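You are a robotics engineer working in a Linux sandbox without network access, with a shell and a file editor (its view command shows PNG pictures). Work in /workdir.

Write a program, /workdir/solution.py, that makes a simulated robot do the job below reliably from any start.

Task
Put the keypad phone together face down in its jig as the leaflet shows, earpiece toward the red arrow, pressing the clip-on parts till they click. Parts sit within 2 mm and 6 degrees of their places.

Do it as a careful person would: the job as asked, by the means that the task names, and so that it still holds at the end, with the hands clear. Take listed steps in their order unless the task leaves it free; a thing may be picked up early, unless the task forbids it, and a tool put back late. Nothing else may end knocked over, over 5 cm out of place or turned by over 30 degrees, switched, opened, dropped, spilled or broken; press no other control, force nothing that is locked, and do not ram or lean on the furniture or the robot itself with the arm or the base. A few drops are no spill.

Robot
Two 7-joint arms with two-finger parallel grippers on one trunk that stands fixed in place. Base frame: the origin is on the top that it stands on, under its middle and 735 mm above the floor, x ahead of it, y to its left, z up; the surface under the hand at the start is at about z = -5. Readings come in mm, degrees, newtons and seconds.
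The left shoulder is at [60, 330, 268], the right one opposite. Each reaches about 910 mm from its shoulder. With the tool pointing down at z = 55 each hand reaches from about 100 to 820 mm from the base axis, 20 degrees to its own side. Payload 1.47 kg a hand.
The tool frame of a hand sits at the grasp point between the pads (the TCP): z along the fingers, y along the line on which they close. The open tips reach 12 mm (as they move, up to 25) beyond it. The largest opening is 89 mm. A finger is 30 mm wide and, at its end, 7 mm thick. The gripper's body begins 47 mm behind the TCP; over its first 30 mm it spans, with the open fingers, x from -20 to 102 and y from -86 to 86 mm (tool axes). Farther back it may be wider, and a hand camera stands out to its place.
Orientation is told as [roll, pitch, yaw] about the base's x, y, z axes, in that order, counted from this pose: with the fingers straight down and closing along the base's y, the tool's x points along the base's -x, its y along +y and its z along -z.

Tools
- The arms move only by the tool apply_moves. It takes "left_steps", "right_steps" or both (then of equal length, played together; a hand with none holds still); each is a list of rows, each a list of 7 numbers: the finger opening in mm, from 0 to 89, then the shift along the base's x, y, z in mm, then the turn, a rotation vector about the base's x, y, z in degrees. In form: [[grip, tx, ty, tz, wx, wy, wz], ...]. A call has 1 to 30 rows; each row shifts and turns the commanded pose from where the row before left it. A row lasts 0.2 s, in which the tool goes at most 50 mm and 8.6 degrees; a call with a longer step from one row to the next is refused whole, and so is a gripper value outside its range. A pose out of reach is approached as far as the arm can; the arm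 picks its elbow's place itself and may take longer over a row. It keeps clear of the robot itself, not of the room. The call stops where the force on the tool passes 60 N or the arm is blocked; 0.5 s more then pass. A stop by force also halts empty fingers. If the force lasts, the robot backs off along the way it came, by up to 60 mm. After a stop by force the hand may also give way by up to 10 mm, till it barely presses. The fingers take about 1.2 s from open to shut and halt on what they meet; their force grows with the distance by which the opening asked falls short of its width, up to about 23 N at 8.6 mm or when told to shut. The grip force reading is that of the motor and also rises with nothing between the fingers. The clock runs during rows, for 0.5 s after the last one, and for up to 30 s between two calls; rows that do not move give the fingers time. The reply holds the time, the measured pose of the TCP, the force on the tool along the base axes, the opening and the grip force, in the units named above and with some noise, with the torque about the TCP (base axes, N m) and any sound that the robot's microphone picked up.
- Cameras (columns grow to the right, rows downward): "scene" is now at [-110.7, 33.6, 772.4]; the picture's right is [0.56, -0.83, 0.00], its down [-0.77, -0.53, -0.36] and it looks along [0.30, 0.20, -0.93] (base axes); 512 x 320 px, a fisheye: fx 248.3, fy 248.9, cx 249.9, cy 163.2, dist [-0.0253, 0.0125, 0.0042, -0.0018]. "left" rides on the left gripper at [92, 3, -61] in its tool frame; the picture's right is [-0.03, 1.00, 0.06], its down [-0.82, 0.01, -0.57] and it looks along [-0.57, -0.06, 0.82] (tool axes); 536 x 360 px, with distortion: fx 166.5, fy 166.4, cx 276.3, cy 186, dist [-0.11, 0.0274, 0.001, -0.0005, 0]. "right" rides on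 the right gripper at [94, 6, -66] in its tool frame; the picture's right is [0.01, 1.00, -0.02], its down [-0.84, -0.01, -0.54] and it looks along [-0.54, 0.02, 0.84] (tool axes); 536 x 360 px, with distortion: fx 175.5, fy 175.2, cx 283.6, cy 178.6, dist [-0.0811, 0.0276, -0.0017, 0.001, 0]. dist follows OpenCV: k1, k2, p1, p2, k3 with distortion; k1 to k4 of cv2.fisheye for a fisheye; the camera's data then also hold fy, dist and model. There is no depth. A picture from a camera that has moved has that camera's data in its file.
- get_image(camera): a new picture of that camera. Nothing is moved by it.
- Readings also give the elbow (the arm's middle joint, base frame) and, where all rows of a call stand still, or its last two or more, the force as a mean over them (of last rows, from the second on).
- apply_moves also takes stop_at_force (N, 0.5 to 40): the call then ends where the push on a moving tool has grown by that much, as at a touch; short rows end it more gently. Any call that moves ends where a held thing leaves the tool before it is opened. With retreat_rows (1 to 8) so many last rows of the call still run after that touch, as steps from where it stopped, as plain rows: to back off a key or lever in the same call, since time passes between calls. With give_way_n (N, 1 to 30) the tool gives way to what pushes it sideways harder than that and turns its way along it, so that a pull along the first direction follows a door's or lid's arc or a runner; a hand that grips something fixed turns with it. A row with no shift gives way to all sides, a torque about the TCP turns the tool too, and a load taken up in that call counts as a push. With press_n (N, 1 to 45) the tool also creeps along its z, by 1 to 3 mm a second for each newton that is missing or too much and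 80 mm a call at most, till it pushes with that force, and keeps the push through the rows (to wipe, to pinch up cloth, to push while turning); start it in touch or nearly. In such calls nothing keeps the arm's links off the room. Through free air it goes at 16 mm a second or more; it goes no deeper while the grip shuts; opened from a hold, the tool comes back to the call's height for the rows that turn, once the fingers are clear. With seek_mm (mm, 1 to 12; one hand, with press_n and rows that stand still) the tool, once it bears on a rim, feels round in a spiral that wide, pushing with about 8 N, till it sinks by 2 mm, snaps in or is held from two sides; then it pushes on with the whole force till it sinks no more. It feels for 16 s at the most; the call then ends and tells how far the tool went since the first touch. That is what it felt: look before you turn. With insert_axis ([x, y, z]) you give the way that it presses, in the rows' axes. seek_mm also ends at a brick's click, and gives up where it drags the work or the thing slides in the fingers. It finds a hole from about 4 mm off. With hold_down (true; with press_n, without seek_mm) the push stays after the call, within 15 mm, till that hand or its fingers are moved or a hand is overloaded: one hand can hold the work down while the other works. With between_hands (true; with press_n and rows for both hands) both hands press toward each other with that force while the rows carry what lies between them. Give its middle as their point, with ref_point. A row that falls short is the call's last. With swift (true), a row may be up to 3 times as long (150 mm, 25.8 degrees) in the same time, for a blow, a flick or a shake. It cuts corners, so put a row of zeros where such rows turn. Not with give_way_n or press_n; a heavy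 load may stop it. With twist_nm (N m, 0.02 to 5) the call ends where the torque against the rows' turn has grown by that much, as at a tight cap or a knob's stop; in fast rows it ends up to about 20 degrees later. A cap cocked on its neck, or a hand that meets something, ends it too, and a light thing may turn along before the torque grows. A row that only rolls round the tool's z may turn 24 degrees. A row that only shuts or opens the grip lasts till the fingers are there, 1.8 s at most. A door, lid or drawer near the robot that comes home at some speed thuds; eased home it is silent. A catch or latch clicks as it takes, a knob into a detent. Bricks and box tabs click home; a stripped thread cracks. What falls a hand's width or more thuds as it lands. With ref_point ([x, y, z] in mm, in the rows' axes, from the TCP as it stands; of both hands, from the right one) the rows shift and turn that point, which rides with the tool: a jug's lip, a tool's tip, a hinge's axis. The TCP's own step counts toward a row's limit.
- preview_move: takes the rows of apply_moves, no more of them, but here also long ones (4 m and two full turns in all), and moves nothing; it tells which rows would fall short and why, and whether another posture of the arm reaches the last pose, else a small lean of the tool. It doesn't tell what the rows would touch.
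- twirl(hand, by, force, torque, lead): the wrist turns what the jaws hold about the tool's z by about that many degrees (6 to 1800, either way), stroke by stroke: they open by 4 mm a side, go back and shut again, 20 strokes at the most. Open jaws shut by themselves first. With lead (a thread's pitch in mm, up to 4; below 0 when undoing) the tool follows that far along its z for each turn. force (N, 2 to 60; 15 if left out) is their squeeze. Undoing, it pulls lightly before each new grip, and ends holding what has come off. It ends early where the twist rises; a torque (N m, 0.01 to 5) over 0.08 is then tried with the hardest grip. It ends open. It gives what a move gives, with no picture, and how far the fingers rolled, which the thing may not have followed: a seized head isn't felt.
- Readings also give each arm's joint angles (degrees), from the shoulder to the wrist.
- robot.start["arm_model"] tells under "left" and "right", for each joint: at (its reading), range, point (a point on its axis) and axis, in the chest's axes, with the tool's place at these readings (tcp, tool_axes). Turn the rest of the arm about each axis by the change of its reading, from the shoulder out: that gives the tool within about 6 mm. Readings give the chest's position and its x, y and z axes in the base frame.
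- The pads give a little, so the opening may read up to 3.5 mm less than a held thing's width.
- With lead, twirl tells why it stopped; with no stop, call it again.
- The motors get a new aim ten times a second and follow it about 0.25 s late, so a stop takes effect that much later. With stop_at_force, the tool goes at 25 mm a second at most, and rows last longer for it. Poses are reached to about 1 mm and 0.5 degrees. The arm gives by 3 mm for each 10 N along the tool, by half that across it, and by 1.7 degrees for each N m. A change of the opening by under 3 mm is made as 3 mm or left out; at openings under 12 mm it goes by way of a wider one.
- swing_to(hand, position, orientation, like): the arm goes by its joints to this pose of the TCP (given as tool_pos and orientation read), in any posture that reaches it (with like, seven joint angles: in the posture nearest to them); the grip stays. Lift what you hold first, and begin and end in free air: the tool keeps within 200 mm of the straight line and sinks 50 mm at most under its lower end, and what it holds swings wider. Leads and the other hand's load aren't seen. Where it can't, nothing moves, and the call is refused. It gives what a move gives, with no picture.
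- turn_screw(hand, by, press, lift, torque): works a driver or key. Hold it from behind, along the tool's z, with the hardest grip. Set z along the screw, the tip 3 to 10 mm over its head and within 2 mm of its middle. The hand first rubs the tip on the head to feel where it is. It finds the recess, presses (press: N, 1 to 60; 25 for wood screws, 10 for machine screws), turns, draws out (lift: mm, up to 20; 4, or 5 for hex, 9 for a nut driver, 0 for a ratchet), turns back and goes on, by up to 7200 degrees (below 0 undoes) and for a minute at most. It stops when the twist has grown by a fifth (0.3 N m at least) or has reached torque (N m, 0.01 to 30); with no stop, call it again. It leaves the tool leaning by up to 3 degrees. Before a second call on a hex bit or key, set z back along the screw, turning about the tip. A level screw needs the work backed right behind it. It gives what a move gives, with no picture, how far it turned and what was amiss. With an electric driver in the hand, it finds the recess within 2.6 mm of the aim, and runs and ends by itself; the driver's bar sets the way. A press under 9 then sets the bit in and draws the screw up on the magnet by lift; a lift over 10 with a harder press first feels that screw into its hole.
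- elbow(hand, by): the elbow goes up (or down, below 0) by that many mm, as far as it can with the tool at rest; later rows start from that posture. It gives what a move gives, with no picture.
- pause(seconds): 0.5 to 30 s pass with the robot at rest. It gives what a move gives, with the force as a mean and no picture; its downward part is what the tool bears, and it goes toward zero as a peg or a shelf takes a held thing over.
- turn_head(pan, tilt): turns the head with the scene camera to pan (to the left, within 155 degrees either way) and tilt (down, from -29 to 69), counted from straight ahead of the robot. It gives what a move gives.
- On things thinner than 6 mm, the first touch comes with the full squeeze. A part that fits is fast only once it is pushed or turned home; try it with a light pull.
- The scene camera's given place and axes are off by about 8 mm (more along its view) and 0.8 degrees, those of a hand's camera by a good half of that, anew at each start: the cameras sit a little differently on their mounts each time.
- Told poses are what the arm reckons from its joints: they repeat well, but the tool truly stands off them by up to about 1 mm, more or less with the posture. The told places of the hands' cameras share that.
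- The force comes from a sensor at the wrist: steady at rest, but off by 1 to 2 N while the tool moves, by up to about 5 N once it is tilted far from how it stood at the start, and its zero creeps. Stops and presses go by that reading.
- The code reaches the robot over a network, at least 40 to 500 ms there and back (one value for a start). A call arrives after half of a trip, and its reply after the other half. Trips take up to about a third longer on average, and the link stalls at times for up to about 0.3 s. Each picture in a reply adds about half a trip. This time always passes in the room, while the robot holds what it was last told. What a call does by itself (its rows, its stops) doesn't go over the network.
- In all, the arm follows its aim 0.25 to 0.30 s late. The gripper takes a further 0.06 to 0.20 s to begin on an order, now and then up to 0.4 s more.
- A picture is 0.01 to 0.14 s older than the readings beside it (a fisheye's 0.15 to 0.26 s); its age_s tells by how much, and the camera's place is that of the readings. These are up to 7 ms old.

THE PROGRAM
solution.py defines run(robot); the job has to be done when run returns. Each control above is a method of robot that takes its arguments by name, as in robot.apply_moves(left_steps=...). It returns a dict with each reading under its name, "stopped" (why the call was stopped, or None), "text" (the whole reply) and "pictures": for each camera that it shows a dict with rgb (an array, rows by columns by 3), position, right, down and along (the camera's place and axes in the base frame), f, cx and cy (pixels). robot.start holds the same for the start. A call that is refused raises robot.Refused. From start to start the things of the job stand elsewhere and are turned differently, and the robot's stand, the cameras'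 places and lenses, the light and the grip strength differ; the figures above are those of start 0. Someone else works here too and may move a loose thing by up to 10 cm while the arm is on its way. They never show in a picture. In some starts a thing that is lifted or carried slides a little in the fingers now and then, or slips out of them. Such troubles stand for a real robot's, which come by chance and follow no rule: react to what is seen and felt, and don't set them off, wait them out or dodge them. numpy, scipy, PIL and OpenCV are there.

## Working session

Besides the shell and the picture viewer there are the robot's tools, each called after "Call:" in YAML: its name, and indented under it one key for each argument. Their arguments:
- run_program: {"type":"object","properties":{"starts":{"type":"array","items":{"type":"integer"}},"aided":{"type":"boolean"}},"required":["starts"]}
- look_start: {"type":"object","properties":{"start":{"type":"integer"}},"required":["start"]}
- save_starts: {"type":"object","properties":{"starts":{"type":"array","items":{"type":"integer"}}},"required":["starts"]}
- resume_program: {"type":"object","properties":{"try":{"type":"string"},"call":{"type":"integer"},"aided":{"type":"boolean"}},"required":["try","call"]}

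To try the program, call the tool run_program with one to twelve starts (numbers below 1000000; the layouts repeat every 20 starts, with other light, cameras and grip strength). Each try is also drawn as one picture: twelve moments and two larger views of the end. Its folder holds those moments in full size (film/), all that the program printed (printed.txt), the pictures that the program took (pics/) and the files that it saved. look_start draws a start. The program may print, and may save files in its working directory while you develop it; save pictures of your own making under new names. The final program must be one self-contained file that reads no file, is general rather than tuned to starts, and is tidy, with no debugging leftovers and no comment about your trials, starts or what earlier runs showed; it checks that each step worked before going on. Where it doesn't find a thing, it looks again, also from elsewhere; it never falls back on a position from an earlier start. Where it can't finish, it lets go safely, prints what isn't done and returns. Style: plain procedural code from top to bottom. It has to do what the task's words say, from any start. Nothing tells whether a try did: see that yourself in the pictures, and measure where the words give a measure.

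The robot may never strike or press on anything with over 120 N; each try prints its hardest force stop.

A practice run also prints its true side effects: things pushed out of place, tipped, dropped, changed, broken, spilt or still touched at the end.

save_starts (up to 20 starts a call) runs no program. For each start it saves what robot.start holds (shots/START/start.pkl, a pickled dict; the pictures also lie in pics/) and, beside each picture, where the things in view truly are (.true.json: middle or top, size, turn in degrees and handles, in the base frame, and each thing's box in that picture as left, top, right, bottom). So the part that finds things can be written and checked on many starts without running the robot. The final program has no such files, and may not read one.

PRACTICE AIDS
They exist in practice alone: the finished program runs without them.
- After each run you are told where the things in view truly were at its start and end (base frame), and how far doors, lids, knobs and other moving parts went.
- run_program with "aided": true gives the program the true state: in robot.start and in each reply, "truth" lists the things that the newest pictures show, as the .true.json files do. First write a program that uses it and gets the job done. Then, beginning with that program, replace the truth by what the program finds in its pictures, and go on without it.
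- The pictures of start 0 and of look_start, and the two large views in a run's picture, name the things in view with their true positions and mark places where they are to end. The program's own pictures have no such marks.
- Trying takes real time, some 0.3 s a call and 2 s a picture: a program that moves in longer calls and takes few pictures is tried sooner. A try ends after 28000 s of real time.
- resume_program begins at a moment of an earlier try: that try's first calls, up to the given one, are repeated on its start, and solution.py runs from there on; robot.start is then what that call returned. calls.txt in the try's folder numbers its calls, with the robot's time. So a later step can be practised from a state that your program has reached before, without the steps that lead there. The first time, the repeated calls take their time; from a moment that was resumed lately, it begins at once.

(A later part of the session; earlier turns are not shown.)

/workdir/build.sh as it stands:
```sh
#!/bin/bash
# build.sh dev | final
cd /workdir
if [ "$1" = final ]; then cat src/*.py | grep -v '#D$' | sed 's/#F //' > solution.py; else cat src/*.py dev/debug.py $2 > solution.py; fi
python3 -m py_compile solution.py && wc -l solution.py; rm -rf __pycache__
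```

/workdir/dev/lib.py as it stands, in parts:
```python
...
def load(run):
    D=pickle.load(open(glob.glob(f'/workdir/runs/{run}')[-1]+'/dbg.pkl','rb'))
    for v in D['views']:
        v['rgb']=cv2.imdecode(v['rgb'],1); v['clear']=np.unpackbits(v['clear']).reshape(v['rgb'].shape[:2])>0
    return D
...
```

```bash
cd /workdir && cat src/i_job.py src/z_run.py
```

```text
# ---------------------------------------------------------------- keeping clear of things

MAP_CORNER, MAP_SIZE = np.array([0, -700]), np.array([900, 1400])


def map_cells(points):
    return tuple(np.clip(np.round(points[:, :2] - MAP_CORNER), 0, MAP_SIZE - 1).astype(int).T)


def height_map(cell, without, margin, lowest=0, pedestals=False):
    """For each square millimetre, the top of what is known to stand within the margin of it."""
    loose = [pair for pair in others(cell["places"], without) if pair[0] not in cell["seated"]]
    points = np.concatenate([placed(frame, SURFACES[name]) for name, frame in assembly(cell) + loose]
                            + pedestals * list(cell["pedestals"].values()))
    heights = np.full(MAP_SIZE, cell["floor"] + lowest, np.float32)
    np.maximum.at(heights, map_cells(points), points[:, 2])
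    return cv2.dilate(heights, np.ones((2 * margin + 1,) * 2))


def box_points(low, high):
    return np.stack(np.meshgrid(*np.linspace(low, high, 7).T), -1).reshape(-1, 3)


def hand_points(opening):
    """Points all over the fingers, the gripper's body, its camera and the wrist."""
    boxes = gripper_boxes(opening) + [((-110, -25, 45), (-20, 25, 80)), ((-45, -45, 95), (45, 45, 280))]
    return np.concatenate([box_points(*box) for box in boxes])


def clearance(heights, tool, points):
    """How far the hand can sink before one of the points that ride with it touches something."""
    points = placed(tool, points)
    return (points[:, 2] - heights[map_cells(points)]).min()


def loaded_points(cell, hand):
    name, held = cell["load"]
    return np.concatenate([hand_points(opening_of(cell, hand)), placed(held, SURFACES[name] * (1, 1, 0)),
                           placed(held, SURFACES[name])])


# ---------------------------------------------------------------- taking, carrying and setting down

SPARE, FULL_SQUEEZE = 5, 11


def width_across(name, jaws):
    return SIZES[name][0 if jaws % 180 else 1]


def grasp_on(name, jaws):
    """The hand's pose in the frame of the part that it is to put in."""
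    step = STEPS[name]
    return level_pose((*step["shift"], step["tips"] + tip_reach(width_across(name, jaws))), jaws)


def like_poses(name, frame):
    return [frame @ level_pose((0, 0, 0), turn) for turn in range(0, 360, STEPS[name]["repeats"])]


def choose_grasp(cell, name, hands=SIDES):
    """The hand, the jaws' yaw and the one of the part's like poses that suit both its place and its seat."""
    seat = seat_of(cell, name)
    options = [(hand, jaws, frame) for hand in hands for jaws in STEPS[name]["jaws"]
               for frame in like_poses(name, cell["places"][name])]

    def cost(hand, jaws, frame):
        tools = [level_pose(place[:3, 3], yaw_of(place)) @ grasp_on(name, jaws) for place in (frame, seat)]
        turn = yaw_of(seat) - yaw_of(frame)
        return (sum(strain(cell, hand, tool) for tool in tools) + 8 * (hand != cell["working"])
                + abs(wrapped(2 * turn)) / 5 + abs(wrapped(turn)) / 30
                + abs(wrapped(yaw_of(tools[0]) - yaw_of(cell["aim"][hand]))) / 60)

    return min(options, key=lambda option: cost(*option))


def lower(cell, hand, goal, speed=12):
    """Lower the hand to the goal with care; after a touch it backs off a little. Tells how far short it is."""
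    if move(cell, hand, goal, speed, touch=4):
        move(cell, hand, raised(cell["aim"][hand], 1), 10)
    return hand_pose(cell, hand)[2, 3] - goal[2, 3]


def settle(cell, hand, goal):
    """The arm comes to rest up to a millimetre off its aim, anew each time: bob till it is at the goal."""
    for _ in range(6):
        if np.all(np.abs(between(goal, hand_pose(cell, hand))[:3]) < (0.8, 0.6, 0.3)):
            return
        move(cell, hand, raised(goal, 3), 15)
        lower(cell, hand, goal, 8)


def close_on(cell, hand, name, goal, width):
    """Close the fingers, which stand at the goal, on a part, and note how it sits in them."""
    squeeze, frame = STEPS[name]["squeeze"], cell["places"][name]
    cell["handled"].add(name)
    set_grip(cell, hand, width - (squeeze or FULL_SQUEEZE))
    move(cell, hand, cell["aim"][hand], rest=1)
    say("grip", hand, opening_of(cell, hand), between(goal, hand_pose(cell, hand))[:3].round(1), np.linalg.norm(force_on(cell, hand)).round())  #D
    held = np.linalg.solve(hand_pose(cell, hand), frame)
    held[:3, :3] = goal[:3, :3].T @ frame[:3, :3]
    cell["load"], cell["width"] = (name, pose((0, -middle_of(name, held)[1], 0)) @ held), opening_of(cell, hand)
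    if abs(opening_of(cell, hand) - width) > 2.5 + squeeze:
        release(cell, hand)
        raise Trouble(f"the fingers didn't close on the {name}")


def grip(cell, hand, name, goal, width, short):
    """Take hold of a part at the goal, or so many millimetres short of it. Tells whether the fingers got there."""
    cell["grip"][hand] = width + SPARE
    hop(cell, hand, goal @ pose((0, 0, SIZES[name][2] + 10)))
    left = lower(cell, hand, goal)
    if left > short:
        say("  blocked", round(left, 1))  #D
        cell["bumps"].append(goal)
        return False
    if left < 1:
        settle(cell, hand, goal)
    close_on(cell, hand, name, goal, width)
    return True


def pick(cell, name):
    """Take a part the way it is to be put in. Tells whether it lay so that this could be done."""
    hand, jaws, frame = choose_grasp(cell, name, [cell["working"]])
    cell["places"][name] = frame
    goal, width = frame @ grasp_on(name, jaws), width_across(name, jaws)
    heights = height_map(cell, name, 2, pedestals=STEPS[name]["thin"])
    lift = max(0, 0.3 - clearance(heights, goal, hand_points(width + SPARE - 3)))
    side = EDGES[name][EDGES[name][:, 0] > SIZES[name][0] / 2 - 0.5, 2].max()
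    depth = side - STEPS[name]["tips"] - lift
    upright = lies_flat(name, frame) or (SIZES[name].max() > 35 and frame[2, 2] > 0.975)
    if (not upright or strain(cell, hand, goal) >= 100 or depth < 2.4
            or not grip(cell, hand, name, raised(goal, lift), width, np.clip(depth - 2, 0.8, side / 2))):
        return False
    if abs(opening_of(cell, hand) - width) > abs(opening_of(cell, hand) - width_across(name, jaws + 90)) + 0.1:
        release(cell, hand)
        cell["places"][name] = frame @ level_pose((0, 0, 0), 90)
        raise Trouble(f"the {name} lies crosswise")
    return True


def lift_load(cell, hand, goal):
    """Raise the load with care, and let go of it if it doesn't come freely."""
    if move(cell, hand, goal, 20, touch=6) and move(cell, hand, goal, 8, touch=6):
        release(cell, hand)
        raise Trouble("the part is caught")


def carry(cell, hand, goal):
    """Bring the loaded hand over the goal, just above what stands on the way, so that nothing can fall far."""
    heights, points = height_map(cell, cell["load"][0], 9, PEDESTAL, True), loaded_points(cell, hand)
    start = cell["aim"][hand]
    path = [start, *path_to(cell, hand, start, at_level(goal, start[2, 3]), 70)]
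    lifts = [4 - clearance(heights, tool, points) for tool in path]
    path = [raised(tool, max(lift - 3 * max(abs(row - index) - 1, 0) for row, lift in enumerate(lifts)))
            for index, tool in enumerate(path)]
    lift_load(cell, hand, path[0])
    follow(cell, hand, path + path[-1:])


def release(cell, hand, slack=6):
    """Let go of the load, note where it is, and draw the fingers back."""
    name, held = cell["load"]
    cell["places"][name], cell["load"] = hand_pose(cell, hand) @ held, None
    set_grip(cell, hand, opening_of(cell, hand) + slack)
    move(cell, hand, raised(cell["aim"][hand], SIZES[name][2] + 8), 25)


def pitch_to_right(held):
    """The hand's turn about its jaws' axis that sets the held part upright, from -45 to 315 degrees."""
    return (np.degrees(np.arctan2(-held[0, 2], held[2, 2])) + 45) % 360 - 45


def misgiving(cell, tool):
    """What speaks against a pose of the hand that is like others at which the fingers met something."""
    return sum(40 * (bump[:3, 1] @ tool[:3, 1]) ** 2 * np.exp(-np.linalg.norm(bump[:3, 3] - tool[:3, 3]) / 25)
               for bump in cell["bumps"])


def rough_grasps(cell, name, frame):
    """Ways to take a part however it lies, the best first: (cost, hand, the hand's pose, width, depth of the grip)."""
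    heights, options = height_map(cell, name, 1, pedestals=STEPS[name]["thin"]), []
    crowded = [height_map(cell, name, margin, pedestals=True) for margin in (2, 8)]
    for turn in range(0, 360, 30 if SIZES[name].max() < 35 else 90):
        axis = (frame @ level_pose((0, 0, 0), turn))[:3, 0]
        width = np.ptp(placed(frame, EDGES[name]) @ axis)
        if width > 70 or abs(axis[2]) > 0.65:
            continue
        over = (level_pose(middle_of(name, frame), np.degrees(np.arctan2(-axis[0], axis[1])))
                @ pose(turn=(np.degrees(np.arcsin(axis[2])), 0, 0)))
        pitch = pitch_to_right(np.linalg.solve(over, frame))
        over = over @ pose(turn=(0, -10 * (pitch > 135), 0))
        body, fingers = placed(np.linalg.solve(over, frame), EDGES[name]), hand_points(width + SPARE - 3)
        body = body[abs(body[:, 1]) > width / 2 - 1]
        for shift in np.linspace(-1, 1, 13) * (body[:, 0].max() + 10) * (0.3 if STEPS[name]["squeeze"] else 1):
            sides = body[abs(body[:, 0] - shift) < 14, 2]
            depth = max(np.ptp(sides), 3) + 1
            tool = over @ pose((shift, 0, sides.max() - depth + tip_reach(width)))
            lift = max(0, 0.4 - clearance(heights, tool, fingers))
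            tool, depth = tool @ pose((0, 0, lift)), depth - lift
            cost = (8 * max(3 - depth, 0) + 100 * (depth < 2 + 0.4 * STEPS[name]["thin"]) + 15 * abs(axis[2])
                    + abs(shift + 10 * (pitch > 45)) / 4 + 30 * (pitch > 225) + misgiving(cell, tool)
                    + 45 * (turn % min(STEPS[name]["repeats"], 90) > 0)
                    + sum(12 * (clearance(crowd, tool, fingers) < -2.5) for crowd in crowded))
            options += [(cost + strain(cell, hand, tool) + 15 * (hand != cell["working"]), hand, tool, width, depth)
                        for hand in SIDES]
    return sorted((option for option in options if option[0] < 100), key=lambda option: option[0])


def set_down(cell, hand):
    """Lay a long load back on its pedestal, any other on a free spot, as nearly upright as the hand can turn it."""
    name, held = cell["load"]
    points, heights = loaded_points(cell, hand), height_map(cell, name, 22, pedestals=True)
    lean = pose(turn=(0, np.clip(pitch_to_right(held), -15, 65) if pitch_to_right(held) < 225 else 0, 0))
    turn = level_pose((0, 0, 0), yaw_of(cell["bench"]) + 90 + 90 * SIDES[hand]) @ lean
    foot = np.r_[middle_of(name, turn @ held)[:2], placed(turn, points)[:, 2].min()]
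    spots = placed(at_level(cell["bench"], cell["floor"]), list(product(range(-280, 281, 20), (100, -125), [0])))
    options = [(10 * -clearance(heights, tool, points) + 2 * max(200 - tool[0, 3], 0), tool)
               for tool in (pose(spot - foot) @ turn for spot in spots)]
    if SIZES[name].max() > 100 and held[2, 2] > 0.9:
        home = *cell["pedestals"][name].mean(0)[:2], cell["floor"] + PEDESTAL
        options += [(-20, level_pose(home, yaw_of(cell["bench"]) + yaw) @ np.linalg.inv(held)) for yaw in (0, 180)]

    def cost(extra, tool):
        tried = sum(np.linalg.norm(tool[:2, 3] - spot) < 50 for spot in cell["spots"])
        too_near = reach_of(hand, tool[:3, 3]) < 6 * tilt_of(tool)
        return (extra + strain(cell, hand, tool) + 10 * tried ** 2 + 100 * too_near
                + np.linalg.norm(between(cell["aim"][hand], tool)) / 20)

    goal = min(options, key=lambda option: cost(*option))[1]
    say("set down", name, np.linalg.solve(cell["bench"], goal)[:2, 3].round(), "pitch", round(pitch_to_right(held)), "cost", round(min(cost(*o) for o in options)))  #D
    cell["spots"].append(goal[:2, 3])
    carry(cell, hand, level_pose(goal[:3, 3], yaw_of(goal)))
    carry(cell, hand, goal)
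    lower(cell, hand, raised(goal, -4 - PEDESTAL), 8)
    release(cell, hand)


def pushes(cell, name):
    """Ways to push a part to where the fingers have more room: (cost, hand, the hand's pose, direction, length)."""
    frame, heights = cell["places"][name], height_map(cell, name, 1, pedestals=True)
    solid, fingers = cv2.erode(height_map(cell, name, 2, pedestals=True), np.ones((5, 5))), hand_points(0)
    for way, length in product(level_pose(middle_of(name, frame), yaw_of(frame)) @ turns_about_z(45), (8, 20, 45, 90)):
        body = placed(np.linalg.solve(way, frame), EDGES[name])
        back = body[body[:, 1] < body[:, 1].min() + 2]
        shifts = [pose(step * way[:3, 1]) for step in np.linspace(0, length, 10)]
        room = [min(0, clearance(solid, shift @ frame, EDGES[name])) for shift in shifts]
        outcome = min((grasp[0] for grasp in rough_grasps(cell, name, shifts[-1] @ frame)), default=100)
        for aside in (-12, 0, 12):
            tool = way @ pose((aside, body[:, 1].min() - 9, body[:, 2].min() + tip_reach(0)))
            lift = max(0, *(0.5 - clearance(heights, shift @ tool, fingers) for shift in shifts))
            depth = back[:, 2].max() - body[:, 2].min() - lift
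            cost = (outcome + 60 * max(2 - depth, 0) + 30 * (room[0] - min(room)) + (length + abs(aside)) / 4
                    + misgiving(cell, tool))
            for hand, start in product(SIDES, (tool @ level_pose((0, 0, lift), yaw) for yaw in (0, 180))):
                yield cost + strain(cell, hand, start) + 15 * (hand != cell["working"]), hand, start, way[:3, 1], length


def push(cell, name):
    """Push a part with the shut fingers, the best way that there is."""
    _, hand, start, way, length = min(pushes(cell, name), key=lambda option: option[0])
    say("push", name, hand, (length * way[:2]).round(), "cost", round(_))  #D
    use(cell, hand)
    cell["grip"][hand] = 0
    cell["bumps"].append(start)
    hop(cell, hand, raised(start, 20))
    lower(cell, hand, start)
    move(cell, hand, pose((length + 1.5) * way) @ cell["aim"][hand], 10, touch=4)
    cell["places"][name] = pose((hand_pose(cell, hand) - start)[:3, 3] * (1, 1, 0)) @ cell["places"][name]
    move(cell, hand, pose(-2 * way) @ cell["aim"][hand], 10)
    move(cell, hand, raised(cell["aim"][hand], 20), 25)


def slide_back(cell, name):
    """Drag a thin part toward its pedestal under the shut fingers.

    Where it juts over the jig they bear on that edge, which levers the other one up onto the pedestal.
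    """
    hand, frame, jig, width = cell["working"], cell["places"][name], cell["places"]["jig"], SIZES[name][0]
    home = cell["pedestals"][name].mean(0)
    outward = jig[:3, 0] * np.sign(jig[:3, 0] @ (home - jig[:3, 3]))
    inner, spot, outer = sorted(placed(frame, np.outer((-0.5, 0, 0.5), (width, 0, 0))), key=lambda edge: edge @ outward)
    jut, way = (SIZES["jig"][0] / 2 - (inner - jig[:3, 3]) @ outward) / frame[2, 2], (home - spot) * (1, 1, 0)
    stops, sunk = [way * min(1, 28 / np.linalg.norm(way))], outer[2] < cell["floor"] + PEDESTAL - 2
    if jut > (3 if sunk else 8):
        spot, stops = inner + 4 * (jut > 15) * outward, [-4 * outward, min(jut - 2.5, 45) * outward]
    elif sunk and jut > -4:
        stops = [-10 * outward]
    say("slide", name, "jut", round(jut), np.linalg.solve(jig[:3, :3], stops[-1])[:2].round())  #D
    over = min((level_pose(spot + (0, 0, 15 + tip_reach(0)), yaw_of(frame) + jaws) for jaws in (90, 270)),
               key=lambda tool: strain(cell, hand, tool))
    cell["grip"][hand], cell["places"][name] = 0, pose(stops[-1]) @ frame
    cell["handled"].add(name)
    hop(cell, hand, over)
    move(cell, hand, at_level(over, cell["floor"] + tip_reach(0)), 6, touch=3)
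    start = cell["aim"][hand]
    for stop in stops:
        path = path_to(cell, hand, cell["aim"][hand], at_level(pose(stop) @ start, cell["aim"][hand][2, 3]), 10)[:26]
        play(cell, hand, [cell["aim"][hand]] * 3 + path + path[-1:] * 2, press_n=3)
        say("  slid", between(start, cell["aim"][hand])[:3].round(1), force_on(cell, hand), cell["reading"]["stopped"] or "")  #D
    move(cell, hand, raised(cell["aim"][hand], 20), 15)


def lay_out(cell, name):
    """Take a part that lies askew, overturned or hemmed in, and lay it down where it is free."""
    for _ in range(4):
        grasps = rough_grasps(cell, name, cell["places"][name])
        if not grasps:
            break
        _, hand, tool, width, depth = grasps[0]
        say("lay out", name, hand, "cost", round(_), "width", round(width), "depth", round(depth, 1), "tilt", round(tilt_of(tool)))  #D
        use(cell, hand)
        if grip(cell, hand, name, tool, width, max(depth - 1.5 - STEPS[name]["thin"], 0.8)):
            return set_down(cell, hand)
    if STEPS[name]["thin"]:
        slide_back(cell, name)
    else:
        push(cell, name)


# ---------------------------------------------------------------- putting a part in

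HARDEST_PRESS = 48


def seat_of(cell, name):
    host = STEPS[name]["host"]
    host_seat = STEPS[host]["seat"] if host in STEPS else np.eye(4)
    return cell["places"]["jig"] @ cell["seated"].get(host, host_seat) @ np.linalg.solve(host_seat, STEPS[name]["seat"])


def sight(cell, hand):
    """Measure in one picture the seat and how the load sits in the hand."""
    (name, held), tool = cell["load"], hand_pose(cell, hand)
    tag(name + " sight")  #D
    views = [take_view(cell, hand)]
    if not track_jig(cell, views, 0.1, [(name, tool @ held)]):
        raise Trouble("the jig has been moved")
    firm = fit(views, name, tool @ held, (0.1, 0.1, 0.05, 0.2, 0.2, 0.05), assembly(cell), (1, 1, 1))
    slid = fit(views, name, firm, (3, 3, 3, 3, 3, 0.1), assembly(cell), (3, 2, 2, 1, 1, 1))
    scores = [agreement(views, name, frame, assembly(cell)) for frame in (firm, slid)]
    frame = slid if scores[1] > max(scores[0], LIKELY) + 0.12 else firm if scores[0] > 0.45 else tool @ held
    say("  sight", DBG["jig"], "held", between(tool @ held, firm).round(1), np.array(scores), f"SLID {between(tool @ held, slid).round(1)}" if frame is slid else "", off(name, frame) if truth(name) else ""); DBG["views"][-1]["scene"] = assembly(cell) + [(name, frame)]  #D
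    cell["load"] = name, np.linalg.solve(tool, frame)


def insert(cell, hand):
    """Dab the load on its seat till it sinks in, each time where the opening most likely is."""
    name, held = cell["load"]
    step, goal = STEPS[name], seat_of(cell, name) @ np.linalg.inv(held)
    if np.linalg.norm(between(cell["aim"][hand], goal)) < 7:
        lift_load(cell, hand, at_level(cell["aim"][hand], goal[2, 3] + step["depth"] + 3))
    else:
        for lead in sorted({step["lead"], 0}, reverse=True):
            carry(cell, hand, pose(lead * cell["places"]["jig"][:3, 1]) @ goal)
        lower(cell, hand, raised(goal, step["depth"] + 3))
    sight(cell, hand)
    goal = seat_of(cell, name) @ np.linalg.inv(cell["load"][1])
    # Clips, or fingers that land on the shell's rim, stop a part short: then only the aim tells that it is right.
    fingers = hand_points(opening_of(cell, hand) + 2)
    stop = max(1.5 * step["clips"], -clearance(height_map(cell, name, 1), goal, fingers))
    offsets = np.stack(np.meshgrid(*[np.linspace(-3, 3, 61)] * 2), -1)
    chances = (1 + ((offsets / (0.7, 0.5)) ** 2).sum(2)) ** -1.5
    for dab in range(12):
        best = offsets.reshape(-1, 2)[cv2.GaussianBlur(chances, (0, 0), 3.5).argmax()]
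        aim = raised(goal @ level_pose((*best, 0), (0, 0, 0.25, -0.25)[dab % 4]), step["depth"] + 3)
        follow(cell, hand, [raised(cell["aim"][hand], 2), at_level(aim, max(aim[2, 3], cell["aim"][hand][2, 3] + 1))])
        move(cell, hand, at_level(aim, goal[2, 3] - 2), 3, touch=2.5)
        reached = between(goal, hand_pose(cell, hand))
        say("  dab", best, reached[[0, 1, 2, 5]].round(1), round(stop, 1))  #D
        centred = reached[2] < stop + 0.8 and np.abs(reached[:2]).max() < 0.4 + 0.05 * dab
        if cell["clicks"] or centred or reached[2] < 0.45 * step["depth"]:
            return
        inside = 1 / (1 + np.exp((np.abs(offsets - reached[:2]) - 0.4) / 0.08))
        chances *= 1 - 0.9 * inside.prod(2) * (reached[2] > stop + 0.8)


def press(cell, hand):
    """Press down harder and harder, giving way to the sides, till there is a click."""
    for _ in range(30):
        force = force_on(cell, hand)
        if cell["clicks"] or force[2] > HARDEST_PRESS:
            break
        move(cell, hand, pose((*0.15 * force[:2], -1.5)) @ cell["aim"][hand], 4)
    say("    press", _, force_on(cell, hand))  #D


def pat_home(cell, hand, name):
    """Feel the height of a part in its seat, and press it if it clips on. Tells whether it is home."""
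    step = STEPS[name]
    spot = *np.divide(step["shift"], 4), step["pat"] + tip_reach(0)
    spots = [seat_of(cell, name) @ level_pose(spot, yaw) for yaw in (0, 180)]
    goal = min(spots, key=lambda spot: strain(cell, hand, spot) + abs(between(cell["aim"][hand], spot)[5]) / 60)
    cell["grip"][hand] = 0
    hop(cell, hand, raised(goal, 10))
    move(cell, hand, raised(goal, -3), 5, touch=4)
    if step["clips"] and not cell["clicks"]:
        say("  pat", between(goal, hand_pose(cell, hand))[:3].round(1))  #D
        press(cell, hand)
        move(cell, hand, raised(goal, 5), 15)
        move(cell, hand, raised(goal, -3), 5, touch=4)
    excess = between(goal, hand_pose(cell, hand))[2]
    say("  pat", between(goal, hand_pose(cell, hand))[:3].round(1))  #D
    move(cell, hand, raised(goal, 10), 15)
    return -1 < excess < 0.9 or (step["clips"] and cell["clicks"] > 0)


def sits(cell, name):
    """Whether the part was seen lying in its seat."""
    misses = [np.abs(between(seat_of(cell, name), frame)) for frame in like_poses(name, cell["places"][name])]
    say("  sits?", min((between(seat_of(cell, name), frame) for frame in like_poses(name, cell["places"][name])), key=lambda m: abs(m[5]))) if misses[0][:2].max() < 15 else 0  #D
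    return any(np.all(miss < np.multiply((1.5, 1.5, 3.5, 9, 9, 5), 3 if cell["clicks"] else 1)) for miss in misses)


def free_hand(cell):
    """Lay down what the working hand still holds, or open it where it has lost its load."""
    hand = cell["working"]
    if not cell["load"]:
        return
    if "left the tool" in cell["reading"]["text"] or opening_of(cell, hand) < cell["width"] - 3:
        release(cell, hand)
    else:
        set_down(cell, hand)


def uncover(cell, name):
    """Move a large part that isn't on its pedestal, since a missing one may lie under it."""
    large = [other for other in STEPS if other != name and other not in cell["seated"] and SIZES[other][1] > 100]
    for other in large:
        locate(cell, other)
        if not on_pedestal(cell, other):
            return lay_out(cell, other)


def pending(cell):
    return [name for name in STEPS if name not in cell["seated"]]


def work_on(cell, name):
    """Look at a part and take the next step toward its seat. Tells whether another part's turn has come."""
    try:
        locate(cell, name)
    except Missing:
        uncover(cell, name)
        raise
    hand = cell["working"]
    check_seats(cell, name)
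    if pending(cell)[0] != name:
        return True
    if sits(cell, name) and pat_home(cell, hand, name):
        frame = min(like_poses(name, cell["places"][name]), key=lambda like: abs(between(seat_of(cell, name), like)[5]))
        cell["seated"][name] = at_level(np.linalg.solve(cell["places"]["jig"], frame), STEPS[name]["seat"][2, 3])
        cell["decoys"].append(cell["pedestals"][name])
    elif cell["insertions"] < 3 and pick(cell, name):
        cell["clicks"], cell["insertions"] = 0, cell["insertions"] + 1
        insert(cell, hand)
        release(cell, hand, STEPS[name]["slack"])
    else:
        cell["checked"], cell["insertions"] = None, 0
        lay_out(cell, name)
    return name in cell["seated"]


def persist(cell, label, attempts, action, *arguments):
    """Repeat an action, freeing the hand after each trouble, till it tells that it has worked."""
    for _ in range(attempts):
        try:
            snapshot(cell, label); tag(label); say("==", label) if _ == 0 else 0  #D
            free_hand(cell)
            if action(cell, *arguments):
                return
        except (Trouble, cell["robot"].Refused) as trouble:
            print(f"{label}: {trouble}")
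            cell["checked"] = None
    raise Trouble(f"{label}: no success in {attempts} attempts")


# ---------------------------------------------------------------- the job

def look_round(cell):
    """Calibrate the cameras of both hands and note where the parts lie."""
    views = []
    for hand in ("right", "left"):
        if hand not in cell["mount"]:
            calibrate(cell, hand)
        cell.setdefault("bench", cell["places"]["jig"])
        views += sweep(cell, hand, True)
    survey(cell, views, STEPS)
    return True


def withdraw(cell):
    """Take both hands clear of the bench."""
    for hand in hands_in_turn(cell):
        park(cell, hand)
    return True


def run(robot):
    cell = {
        # The arms: the last reply, the hand at work, what it holds, how wide that is, and the clicks heard.
        "robot": robot, "reading": robot.start, "grip": dict.fromkeys(SIDES, 89), "working": None, "load": None,
        "width": 0, "clicks": 0, "insertions": 0,
        # The cameras, the board's height as each arm reckons it, and the hand that has measured the jig last.
        "mount": {}, "blur": dict.fromkeys(SIDES, 0.9), "floor": TABLE_Z + 8, "floors": {}, "checked": None,
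        # Where things lie on the bench, and where parts sit in the jig.
        "places": {}, "pedestals": {}, "seated": {"jig": np.eye(4)},
        # What has been tried: spots to lay parts on, poses out of reach or blocked, and misleading sights.
        "spots": [], "barred": [], "bumps": [], "decoys": [], "sought": set(), "handled": set()}
    cell["aim"] = {hand: hand_pose(cell, hand) for hand in SIDES}
    resumed = resume(cell)  #D
    try:
        if not resumed:  #D
            persist(cell, "parking", 3, withdraw)  #D
            persist(cell, "looking round", 4, look_round)  #D
        #F persist(cell, "parking", 3, withdraw)
        #F persist(cell, "looking round", 4, look_round)
        for _ in range(2 * len(STEPS)):
            for name in pending(cell)[:1]:
                cell["clicks"] = cell["insertions"] = 0
                persist(cell, name, 16, work_on, name)
            if DBG.get("last") in cell["seated"]: break  #D
    except Trouble as trouble:
        print(f"Giving up ({trouble}).")
    print("Not put in: " + ", ".join(pending(cell)) if pending(cell) else "The phone is put together.")
    try:
        persist(cell, "parking", 3, withdraw)
    except Trouble:
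        print("The hands could not be taken clear.")
```

```bash
cd /workdir && cat src/c_table.py src/f_motion.py && ls runs 2>/dev/null | tail; ls
```

```text
# ---------------------------------------------------------------- the steps of the leaflet

def fitting(host, seat, depth, tips, pat, jaws=(90, 270), repeats=360, shift=(0, 0), slack=6, lead=0, squeeze=0,
            hollow=0, clips=False, thin=False):
    """How a part goes in.

    host, seat: the part that guides it, and its place over the jig's plate; depth: how far it sinks in.
    tips, shift: how far above its foot and off its middle the fingers take it; jaws: their yaws.
    pat: the height, over its foot, at which shut fingers meet it; repeats: the turn after which it is the same.
    slack: how much the fingers may open at the seat; lead: how far ahead of it its way in begins.
    squeeze: how much a soft part may be narrowed; hollow: how far its pedestal may reach up into it.
    clips: whether it has to be pressed till it clicks; thin: whether it can only be taken while it lies flat.
    """
    return {"host": host, "seat": pose(np.add(seat, (0, 0, PLATE))), "depth": depth, "tips": tips, "pat": pat,
            "jaws": jaws, "repeats": repeats, "shift": shift, "slack": slack, "lead": lead,
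            "squeeze": squeeze, "hollow": hollow, "clips": clips, "thin": thin}


STEPS = {
    "front shell": fitting("jig", (0, 0, 0), 3, 0.7, 2, thin=True),
    "red call key": fitting("front shell", (-17.5, -4, 0), 2, 2.2, 7.7, jaws=(0, 180), repeats=180, shift=(8, 0)),
    "green call key": fitting("front shell", (17.5, -4, 0), 2, 2.2, 7.7, jaws=(0, 180), repeats=180, shift=(-8, 0)),
    "round menu key": fitting("front shell", (0, -4, 0), 2, 2.2, 7.7, jaws=(0, 180), repeats=3),
    "keypad": fitting("front shell", (0, -33.5, 0), 2, 1.5, 7.7, squeeze=1),
    "display": fitting("front shell", (0, 28.1, 0), 2, 4, 7.7),
    "earpiece": fitting("front shell", (0, 55, 2.2), 2, 2, 5.3, jaws=(90,), repeats=180, shift=(0, 9.5), slack=3,
                        lead=20),
    "circuit board": fitting("front shell", (0, 0, 7.9), 3, -2, 3.2, thin=True),
    "ringer speaker": fitting("circuit board", (0, -42, 10), 2, 2.2, 5.3, repeats=180, clips=True),
    "camera": fitting("circuit board", (0, 45.2, 10), 2, 2.2, 5.4, repeats=90, clips=True),
    "rear frame": fitting("front shell", (0, 0, 4.8), 5, 0.7, 7.8, hollow=8, clips=True),
    "battery": fitting("rear frame", (0, 2.1, 12.9), 5.4, 0.7, 6, clips=True),
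    "back cover": fitting("rear frame", (0, 0, 12.7), 5.4, 0.7, 8, hollow=7, clips=True),
}
HOSTS = {step["host"] for step in STEPS.values()}


# ---------------------------------------------------------------- moving the arms
# A hand's frame lies at its TCP and has the base's axes while roll, pitch and yaw are zero:
# the fingers hang along -z and close along y, and the camera stands toward -x.

SIDES = {"left": 1, "right": -1}
SHOULDERS = {hand: np.array([60, 330 * side]) for hand, side in SIDES.items()}
NEAREST, FARTHEST = 228, 700
WRIST = (0, 0, 250)
TABLE_Z = -5
ROW_TIME = 0.2
PLAY = np.array([1, 1, 1, 0.5, 0.5, 0.5])


class Trouble(Exception):
    """A step did not go as planned."""


class Missing(Trouble):
    """A part was looked for in vain."""


def tip_reach(opening):
    """How far the finger tips reach beyond the TCP; they swing on 55 mm links."""
    return np.sqrt(55 ** 2 - (opening / 2 - 9.04) ** 2) - 30.04


def hand_pose(cell, hand):
    turn = Rotation.from_euler("xyz", cell["reading"][f"{hand}_orientation"], degrees=True)
    return pose(cell["reading"][f"{hand}_tool_pos"], turn.as_rotvec(degrees=True))


def force_on(cell, hand):
    return np.array(cell["reading"][f"{hand}_force"])


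def opening_of(cell, hand):
    return cell["reading"][f"{hand}_grip_width"]


def reach_of(hand, point):
    return np.linalg.norm(point[:2] - SHOULDERS[hand])


def bearing_of(hand, point):
    return np.degrees(np.arctan2(*(point[:2] - SHOULDERS[hand])[::-1]))


def twist_of(hand, frame):
    """The wrist's turn from the middle of its range, which ends near 175 degrees either way."""
    return wrapped(yaw_of(frame) - bearing_of(hand, frame[:3, 3]) - 180)


def path_to(cell, hand, start, goal, speed):
    """Poses, a row apart, along the straight line to the goal; the wrist turns the way it has room to."""
    turn = wrapped(yaw_of(goal) - yaw_of(start))
    if abs(turn) > 20:
        joint = SIDES[hand] * cell["reading"][f"{hand}_joint angles"][6]
        turn = (twist_of(hand, goal) - joint - wrapped(twist_of(hand, start) - joint)
                + bearing_of(hand, goal[:3, 3]) - bearing_of(hand, start[:3, 3]))
    leans = [between(level_pose((0, 0, 0), yaw_of(frame)), frame)[3:] for frame in (start, goal)]
    shift, lean = goal[:3, 3] - start[:3, 3], leans[1] - leans[0]
    rows = max(np.linalg.norm(shift) / (speed * ROW_TIME), (abs(turn) + np.linalg.norm(lean)) / 8, 1)
    return [level_pose(start[:3, 3] + share * shift, yaw_of(start) + share * turn) @ pose(turn=leans[0] + share * lean)
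            for share in np.linspace(0, 1, int(np.ceil(rows)) + 1)[1:]]


def play(cell, hand, poses, **options):
    """Send the steps from pose to pose as the rows of one call."""
    rows = [np.r_[cell["grip"][hand], b[:3, 3] - a[:3, 3],
                  Rotation.from_matrix(b[:3, :3] @ a[:3, :3].T).as_rotvec(degrees=True)].tolist()
            for a, b in zip(poses, poses[1:])]
    reply = cell["reading"] = cell["robot"].apply_moves(**{f"{hand}_steps": rows}, **options)
    cell["clicks"] += "snap" in reply["text"] or "click" in reply["text"]
    cell["aim"][hand] = hand_pose(cell, hand)
    return reply


def back_off(cell, hand, start, goal):
    """Leave the way to a goal that is out of reach: toward its start or, if that hasn't helped, to an easier pose."""
    here, retreat = hand_pose(cell, hand), start
    if any(hand == other and np.linalg.norm(between(spot, goal)) < 8 for other, spot in cell["barred"]):
        reach = reach_of(hand, here[:3, 3])
        outward = (here[:2, 3] - SHOULDERS[hand]) / reach * np.clip(450 - reach, -50, 50)
        retreat = level_pose(here[:3, 3] + (*outward, 25), yaw_of(here))
    cell["barred"].append((hand, goal))
    play(cell, hand, [here, *path_to(cell, hand, here, retreat, 70)[:5]], stop_at_force=8)


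def follow(cell, hand, path, touch=None):
    """Go through the poses. With a touch force (N), stop at a touch and tell whether there was one."""
    for first in range(0, len(path), 30):
        poses = [cell["aim"][hand], *path[first:first + 30]]
        reply = play(cell, hand, poses, **({"stop_at_force": touch} if touch else {}))
        aim, reached = poses[-1], hand_pose(cell, hand)
        touched = bool(reply["stopped"]) and "as much as was asked" in reply["text"]
        if touched:
            line = aim[:3, 3] - poses[0][:3, 3]
            share = np.clip((reached[:3, 3] - poses[0][:3, 3]) @ line / (line @ line + 1e-9), 0, 1)
            aim = moved(poses[0], share * between(poses[0], aim))
        elif reply["stopped"]:
            raise Trouble(reply["stopped"])
        elif "out of reach" in reply["text"] and np.linalg.norm(between(aim, reached)) > 3:
            back_off(cell, hand, poses[0], path[-1])
            raise Trouble(f"the {hand} hand fell short of its aim")
        # The arm misses its aim within its play; gentle descents learn by how much, other moves only what is beyond.
        miss = between(aim, reached) * (np.linalg.norm(force_on(cell, hand)) < 5)
        cell["aim"][hand] = moved(aim, miss - np.clip(miss, -PLAY, PLAY) * (0.6 if touch else 1))
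        if touched:
            return True
    return False


def move(cell, hand, goal, speed=200, touch=None, rest=0):
    """Go straight to the goal at a speed in mm/s, and stand still there for so many rows."""
    return follow(cell, hand, path_to(cell, hand, cell["aim"][hand], goal, speed) + [goal] * rest, touch)


def raised(frame, by):
    return pose((0, 0, by)) @ frame


def at_level(frame, z):
    return raised(frame, z - frame[2, 3])


def set_grip(cell, hand, opening):
    cell["grip"][hand] = float(np.clip(opening, 0, 89))
    move(cell, hand, cell["aim"][hand])


def straighten(cell, hand, safe):
    """Swing an arm that has twisted out of its upright plane back into it, so that its elbow keeps off the walls."""
    _, lean, upper, bend, lower, wrist, _ = cell["reading"][f"{hand}_joint angles"]
    drift, here = max(abs(upper), abs(lower)), cell["aim"][hand]
    if drift < 20:
        return
    # The hand sags on the way, the more so the farther the arm has to swing.
    over = at_level(here, max(here[2, 3], safe + 0.7 * (drift - 15)))
    move(cell, hand, over)
    like = [-SIDES[hand] * bearing_of(hand, over[:3, 3]), lean * np.cos(np.radians(upper)), 0, bend, 0, abs(wrist),
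            SIDES[hand] * twist_of(hand, over)]
    try:
        cell["reading"] = cell["robot"].swing_to(
            hand=hand, position=over[:3, 3].tolist(), like=[float(angle) for angle in like],
            orientation=Rotation.from_matrix(over[:3, :3]).as_euler("xyz", degrees=True).tolist())
    except cell["robot"].Refused:
        print(f"The {hand} arm has no room to straighten here.")
    say("straighten", hand, round(upper), round(lower), "->", np.round(cell["reading"][f"{hand}_joint angles"])[[2, 4]], between(over, hand_pose(cell, hand))[:3].round(1), cell["reading"]["stopped"] or "") if drift > 40 or cell["reading"]["stopped"] else 0  #D
    cell["aim"][hand] = hand_pose(cell, hand)
    move(cell, hand, here, 60, rest=1)


def hop(cell, hand, goal):
    """Take the empty hand to the goal over the top of everything on the bench; long ways go in legs."""
    start = cell["aim"][hand]
    safe = cell["floor"] + 48 + tip_reach(min(opening_of(cell, hand), cell["grip"][hand]))
    if start[2, 3] < safe - 3:
        move(cell, hand, at_level(start, safe), 60)
    over = at_level(goal, max(safe, goal[2, 3]))
    for legs in range(int(np.linalg.norm((goal - start)[:2, 3]) / 170) + 1, 0, -1):
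        path = path_to(cell, hand, cell["aim"][hand], over, 200) + [over, over]
        follow(cell, hand, np.array_split(path, legs)[0])
        straighten(cell, hand, safe)
    if goal[2, 3] < safe:
        move(cell, hand, goal, 40, rest=1)


def park(cell, hand):
    """Take the hand up and to its own side, out of the other one's way; across the trunk it has no room to rise."""
    here = cell["aim"][hand]
    if here[2, 3] < 170:
        hop(cell, hand, level_pose((320, 0, 170), 180) if SIDES[hand] * here[1, 3] < -100 else at_level(here, 170))
    hop(cell, hand, level_pose((420, 20 + 460 * SIDES[hand], 370), 160 * SIDES[hand]))


def use(cell, hand):
    """Let this hand work; the other one makes room first."""
    if cell["working"] not in (None, hand):
        park(cell, cell["working"])
        cell["checked"] = None
    cell["working"], cell["floor"] = hand, cell["floors"].get(hand, cell["floor"])
    if "jig" in cell["places"]:
        cell["places"]["jig"] = at_level(cell["places"]["jig"], cell["floor"])
045_start217
046_start211
047_start302
047_start305
047_start307
047_start309
047_start313
047_start314
047_start316
047_start318
build.sh
dev
p.sh
pics
runs
shots
solution.py
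src
start0
```

```bash
cd /workdir && cat p.sh dev/ed.py dev/res.py; ./p.sh 047_start318 170 | awk '/== circuit board/{f=1} f' | head -70; ./p.sh 047_start318 400 | grep -E "^.{0,12}survey|unclear" | head -4
```

```text
#!/bin/bash
cat /workdir/runs/$1/printed.txt | sed 's/  */ /g; s/\[ /[/g; s/ \]/]/g; s/, /,/g; s/\([ \[-]\)0\./\1./g' | cut -c1-${2:-220}
def sub(f,*pairs):
    s=open('/workdir/src/'+f).read()
    for a,b in zip(pairs[::2],pairs[1::2]):
        assert a in s,(f,a); s=s.replace(a,b)
    open('/workdir/src/'+f,'w').write(s)
def func(f,name,new):
    import re
    s=open('/workdir/src/'+f).read(); a=s.index('def '+name+'('); m=re.search(r'\n\n\n',s[a:]); b=a+m.start() if m else len(s)-1
    open('/workdir/src/'+f,'w').write(s[:a]+new.strip('\n')+s[b:] if new else s[:a]+s[b+3:])
# res.py RUN label [RUN label ...] [extra.py] -> builds solution.py that resumes at the snapshots; prints the call numbers
import sys,pickle,glob,os
A=sys.argv[1:]; extra=open(A.pop()).read() if len(A)%2 else ''; R=[]
for run,label in zip(A[::2],A[1::2]):
    d=glob.glob('/workdir/runs/'+run)[-1]; D=pickle.load(open(d+'/dbg.pkl','rb'))
    S=[s for s in D['states'] if s[0]<=int(label)][-1] if label.isdigit() else [s for s in D['states'] if s[1].startswith(label)][0]
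    R.append((S[0],S[2],[r['time_s'] for n,_,_,r in D['log'] if n<=S[0] and 'time_s' in r][-1])); print(os.path.basename(d),'call',S[0])
open('/tmp/res.py','w').write(f'RESUME = {R!r}\n'+extra)
os.system('/workdir/build.sh dev /tmp/res.py')
[463 v78] == circuit board
[515 v90] survey circuit .38 [9.8 2.5 26.3 179.2 6. .],
[515 v90] unclear circuit board
[522 v92] check left jig .88 [-. .2 .2 -.1]
[531 v94] near .88 [-.6 -.6 .6 -.6 10.8 11.]
[531 v94] locate rear frame left .88 [-.6 -.6 .6 -.6 10.8 11.] foot 9.97 
[531 v94] lay out rear frame left cost 26 width 56 depth 10.7 tilt 10
[542 v94] grip left 56.1 [-.1 -.7 .4] .0
[542 v94] set down rear frame [112. -34.] pitch 4 cost -8
circuit board: the circuit board is nowhere to be seen
[597 v106] survey circuit .52 [10.8 .3 20. 178.9 2. .],
[597 v106] unclear circuit board
[604 v108] check left jig .87 [. .2 .3 .]
[611 v110] near .83 [-5.7 -1. 2.1 179.7 2.4 3.]
[611 v110] locate rear frame left .89 [-.5 -.8 .5 -.3 3.3 3.] foot 6.5 
[611 v110] lay out rear frame left cost 24 width 56 depth 10.4 tilt 0
[622 v110] grip left 56.1 [.7 .2 .2] 1.0
[622 v110] set down rear frame [112. -35.] pitch 3 cost 2
circuit board: the circuit board is nowhere to be seen
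[677 v122] survey circuit .60 [9.5 -8.6 16.8 178.2 8.6 .],
[677 v122] unclear circuit board
[690 v124] check right jig .87 [-.7 .8 -.3 .]
[694 v126] near .41 [11.6 2.8 18. 175.7 4.6 .]
[694 v126] locate circuit board right .42 [11.5 2.8 18.4 -4.3 5. .] foot 25.88 
[698 v128] near .23 [10.1 4.3 14.9 176.3 7.3 .]
[698 v128] locate circuit board right .23 [9.5 5.1 13.4 176.7 8.7 .] foot 20.93 
[704 v130] near .62 [1.4 -.6 3.3 -1. 7.9 9.]
[704 v130] locate rear frame right .64 [.3 -.3 2.2 -.6 8.1 9.] foot 9.92 
[710 v132] near .65 [.6 -.2 1.3 -.1 8.6 9.]
[710 v132] locate rear frame right .65 [.6 -.2 1.3 -.2 8.7 9.] foot 9.03 
[710 v132] push rear frame right [-. -8.] cost 166
circuit board: the circuit board is nowhere to be seen
[726 v134] check right jig .87 [-.1 . . .]
[730 v136] near .43 [12.8 4. 19.1 175.6 4. .]
[730 v136] locate circuit board right .46 [12.3 4.5 19. -4.5 6.3 .] foot 26.5 
[734 v138] near .32 [10.4 5. 16.8 175.4 5.9 .]
[734 v138] locate circuit board right .33 [9.7 6.4 13.3 176.2 8.8 .] foot 20.8 
[781 v150] survey circuit .62 [10.4 -6.4 16.8 177.9 9.9 .],
[781 v150] unclear circuit board
[786 v152] check right jig .87 [.1 -.1 -.1 -.]
[790 v154] near .46 [12.4 4.3 19. -4.6 5.2 .]
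[790 v154] locate circuit board right .46 [12.4 4.3 19.3 -4.8 5.8 .] foot 26.9 
[794 v156] near .31 [10.5 5.1 17.6 175. 7.1 .]
[794 v156] locate circuit board right .34 [9.8 7.2 13.1 176.5 11.4 .] foot 20.73 
[800 v158] near .62 [1. -.3 3.6 -1.5 8.1 9.]
[800 v158] locate rear frame right .64 [-.2 -.2 2.5 -1.3 8.1 9.] foot 10.35 
[806 v160] near .65 [-. .2 1.3 -.7 8.9 9.]
[806 v160] locate rear frame right .65 [-.1 .1 1.3 -.6 8.7 9.] foot 9.11 
[806 v160] push rear frame right [. -8.] cost 111
circuit board: the circuit board is nowhere to be seen
[822 v162] check right jig .86 [. -. -.2 .1]
[826 v164] near .42 [12.2 4. 18.9 176.1 5.6 .]
[826 v164] locate circuit board right .46 [12.1 4. 19.6 -4. 6.3 .] foot 27.38 
[830 v166] near .3 [10. 4.6 17.6 175.7 6.9 .]
[830 v166] locate circuit board right .34 [9.4 7. 13.2 177.5 11. .] foot 21.07 
[877 v178] survey circuit .51 [10.3 2.7 22.2 176. 3.8 .],
[877 v178] unclear circuit board
[882 v180] check right jig .84 [-.2 .2 .3 -.1]
[886 v182] near .45 [12.1 4. 18.9 -3.7 4. .]
[886 v182] locate circuit board right .45 [12.1 4. 18.9 -3.7 4. .] foot 26.38 
[890 v184] near .31 [11. 5. 17. 176.2 6.8 .]
[890 v184] locate circuit board right .34 [9.1 7.2 13. 177.4 11.5 .] foot 20.52 
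[896 v186] near .64 [.5 -.3 1.3 -.3 9.2 9.]
[896 v186] locate rear frame right .64 [.5 -.3 1.3 -.3 9.2 9.] foot 9.1 
[902 v188] near .65 [.7 -.5 1.4 -.1 8.9 9.]
[902 v188] locate rear frame right .66 [.7 -.5 1.4 -.1 8.9 9.] foot 9.19 
[902 v188] push rear frame right [-. -8.] cost 164
circuit board: the circuit board is nowhere to be seen
[918 v190] check right jig .86 [. -. -.3 .]
[922 v192] near .46 [12.2 4.1 19.1 -3.9 5.7 .]
[118 v27] survey front s .89,red cal .98,green c .97,round m .95,keypad .97,display .95,earpiec .93,circuit .46 [12.4 225.8 3.1 -178.1 1.5 .],ringer .97,camera .96,rear fr .95,battery .98,back co .95,
[118 v27] unclear circuit board
[515 v90] survey circuit .38 [9.8 2.5 26.3 179.2 6. .],
[515 v90] unclear circuit board
```

```bash
cd /workdir && cat dev/sv.py | head -30; N=420 G=1.5 python3 dev/sv.py 047_start318 93,94,109,110,129,130 3 30; python3 - <<'E'
import json,glob
for f in sorted(glob.glob('/workdir/shots/18/pics/*true.json'))[:3]:
    d=json.load(open(f))
    L=d if isinstance(d,list) else d.get('things',d)
    for t in (L if isinstance(L,list) else L.items()):
        s=str(t)
        if any(k in s for k in ('frame','circuit','jig','cover')): print(f[-22:],s[:260])
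E
```

```text
# sv.py RUN idx,idx,.. [cols] [margin] : raw + overlay of the scene's last thing
exec(open('/workdir/dev/lib.py').read())
D=load(sys.argv[1]); ims=[]; m=int(sys.argv[4]) if len(sys.argv)>4 else 25
for i in eval('['+sys.argv[2]+']'):
    v=D['views'][i]; S=v.get('scene') or D['views'][i+1]['scene']
    ims+=[overlay(v,*S[-1],S[:-1],N=int(os.environ.get("N",300)),lines=l,gain=float(os.environ.get("G",1.5)),margin=m,marks=False) for l in (0,1)]
mont(ims,int(sys.argv[3]) if len(sys.argv)>3 else 4)
ics/000_left.true.json {'name': 'green circuit board', 'centre': [322.0, -164.0, 9.0], 'size': [50.0, 120.0, 4.0], 'yaw': -88.0, 'tilt': 0, 'foot_top_z': [7.0, 11.0], 'box': [41, 44, 106, 123]}
ics/000_left.true.json {'name': 'rear frame', 'centre': [329.0, -158.0, 15.0], 'size': [56.0, 126.0, 14.0], 'yaw': 95.0, 'tilt': 11, 'foot_top_z': [-1.0, 31.0], 'box': [29, 44, 123, 132]}
ics/000_left.true.json {'name': 'orange back cover', 'centre': [312.0, -331.0, 12.0], 'size': [56.0, 126.0, 8.0], 'yaw': 88.0, 'tilt': 0, 'foot_top_z': [7.0, 16.0], 'box': [-112, 3, 19, 124]}
ics/000_left.true.json {'name': 'phone jig', 'centre': [366.0, -49.0, 9.0], 'size': [104.0, 172.0, 19.0], 'yaw': -92.0, 'tilt': 0, 'foot_top_z': [-1.0, 18.0], 'box': [105, 56, 190, 158]}
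cs/000_right.true.json {'name': 'green circuit board', 'centre': [322.0, -164.0, 9.0], 'size': [50.0, 120.0, 4.0], 'yaw': -88.0, 'tilt': 0, 'foot_top_z': [7.0, 11.0], 'box': [284, 55, 313, 123]}
cs/000_right.true.json {'name': 'rear frame', 'centre': [329.0, -158.0, 15.0], 'size': [56.0, 126.0, 14.0], 'yaw': 95.0, 'tilt': 11, 'foot_top_z': [-1.0, 31.0], 'box': [285, 57, 318, 129]}
cs/000_right.true.json {'name': 'orange back cover', 'centre': [312.0, -331.0, 12.0], 'size': [56.0, 126.0, 8.0], 'yaw': 88.0, 'tilt': 0, 'foot_top_z': [7.0, 16.0], 'box': [187, 45, 231, 123]}
cs/000_right.true.json {'name': 'phone jig', 'centre': [366.0, -49.0, 9.0], 'size': [104.0, 172.0, 19.0], 'yaw': -92.0, 'tilt': 0, 'foot_top_z': [-1.0, 18.0], 'box': [314, 67, 385, 153]}
cs/000_scene.true.json {'name': 'green circuit board', 'centre': [322.0, -164.0, 9.0], 'size': [50.0, 120.0, 4.0], 'yaw': -88.0, 'tilt': 0, 'foot_top_z': [7.0, 11.0]}
cs/000_scene.true.json {'name': 'rear frame', 'centre': [329.0, -158.0, 15.0], 'size': [56.0, 126.0, 14.0], 'yaw': 95.0, 'tilt': 11, 'foot_top_z': [-1.0, 31.0], 'box': [235, 145, 261, 178]}
cs/000_scene.true.json {'name': 'orange back cover', 'centre': [312.0, -331.0, 12.0], 'size': [56.0, 126.0, 8.0], 'yaw': 88.0, 'tilt': 0, 'foot_top_z': [7.0, 16.0], 'box': [279, 136, 304, 168]}
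cs/000_scene.true.json {'name': 'phone jig', 'centre': [366.0, -49.0, 9.0], 'size': [104.0, 172.0, 19.0], 'yaw': -92.0, 'tilt': 0, 'foot_top_z': [-1.0, 18.0], 'box': [199, 140, 236, 187]}
```

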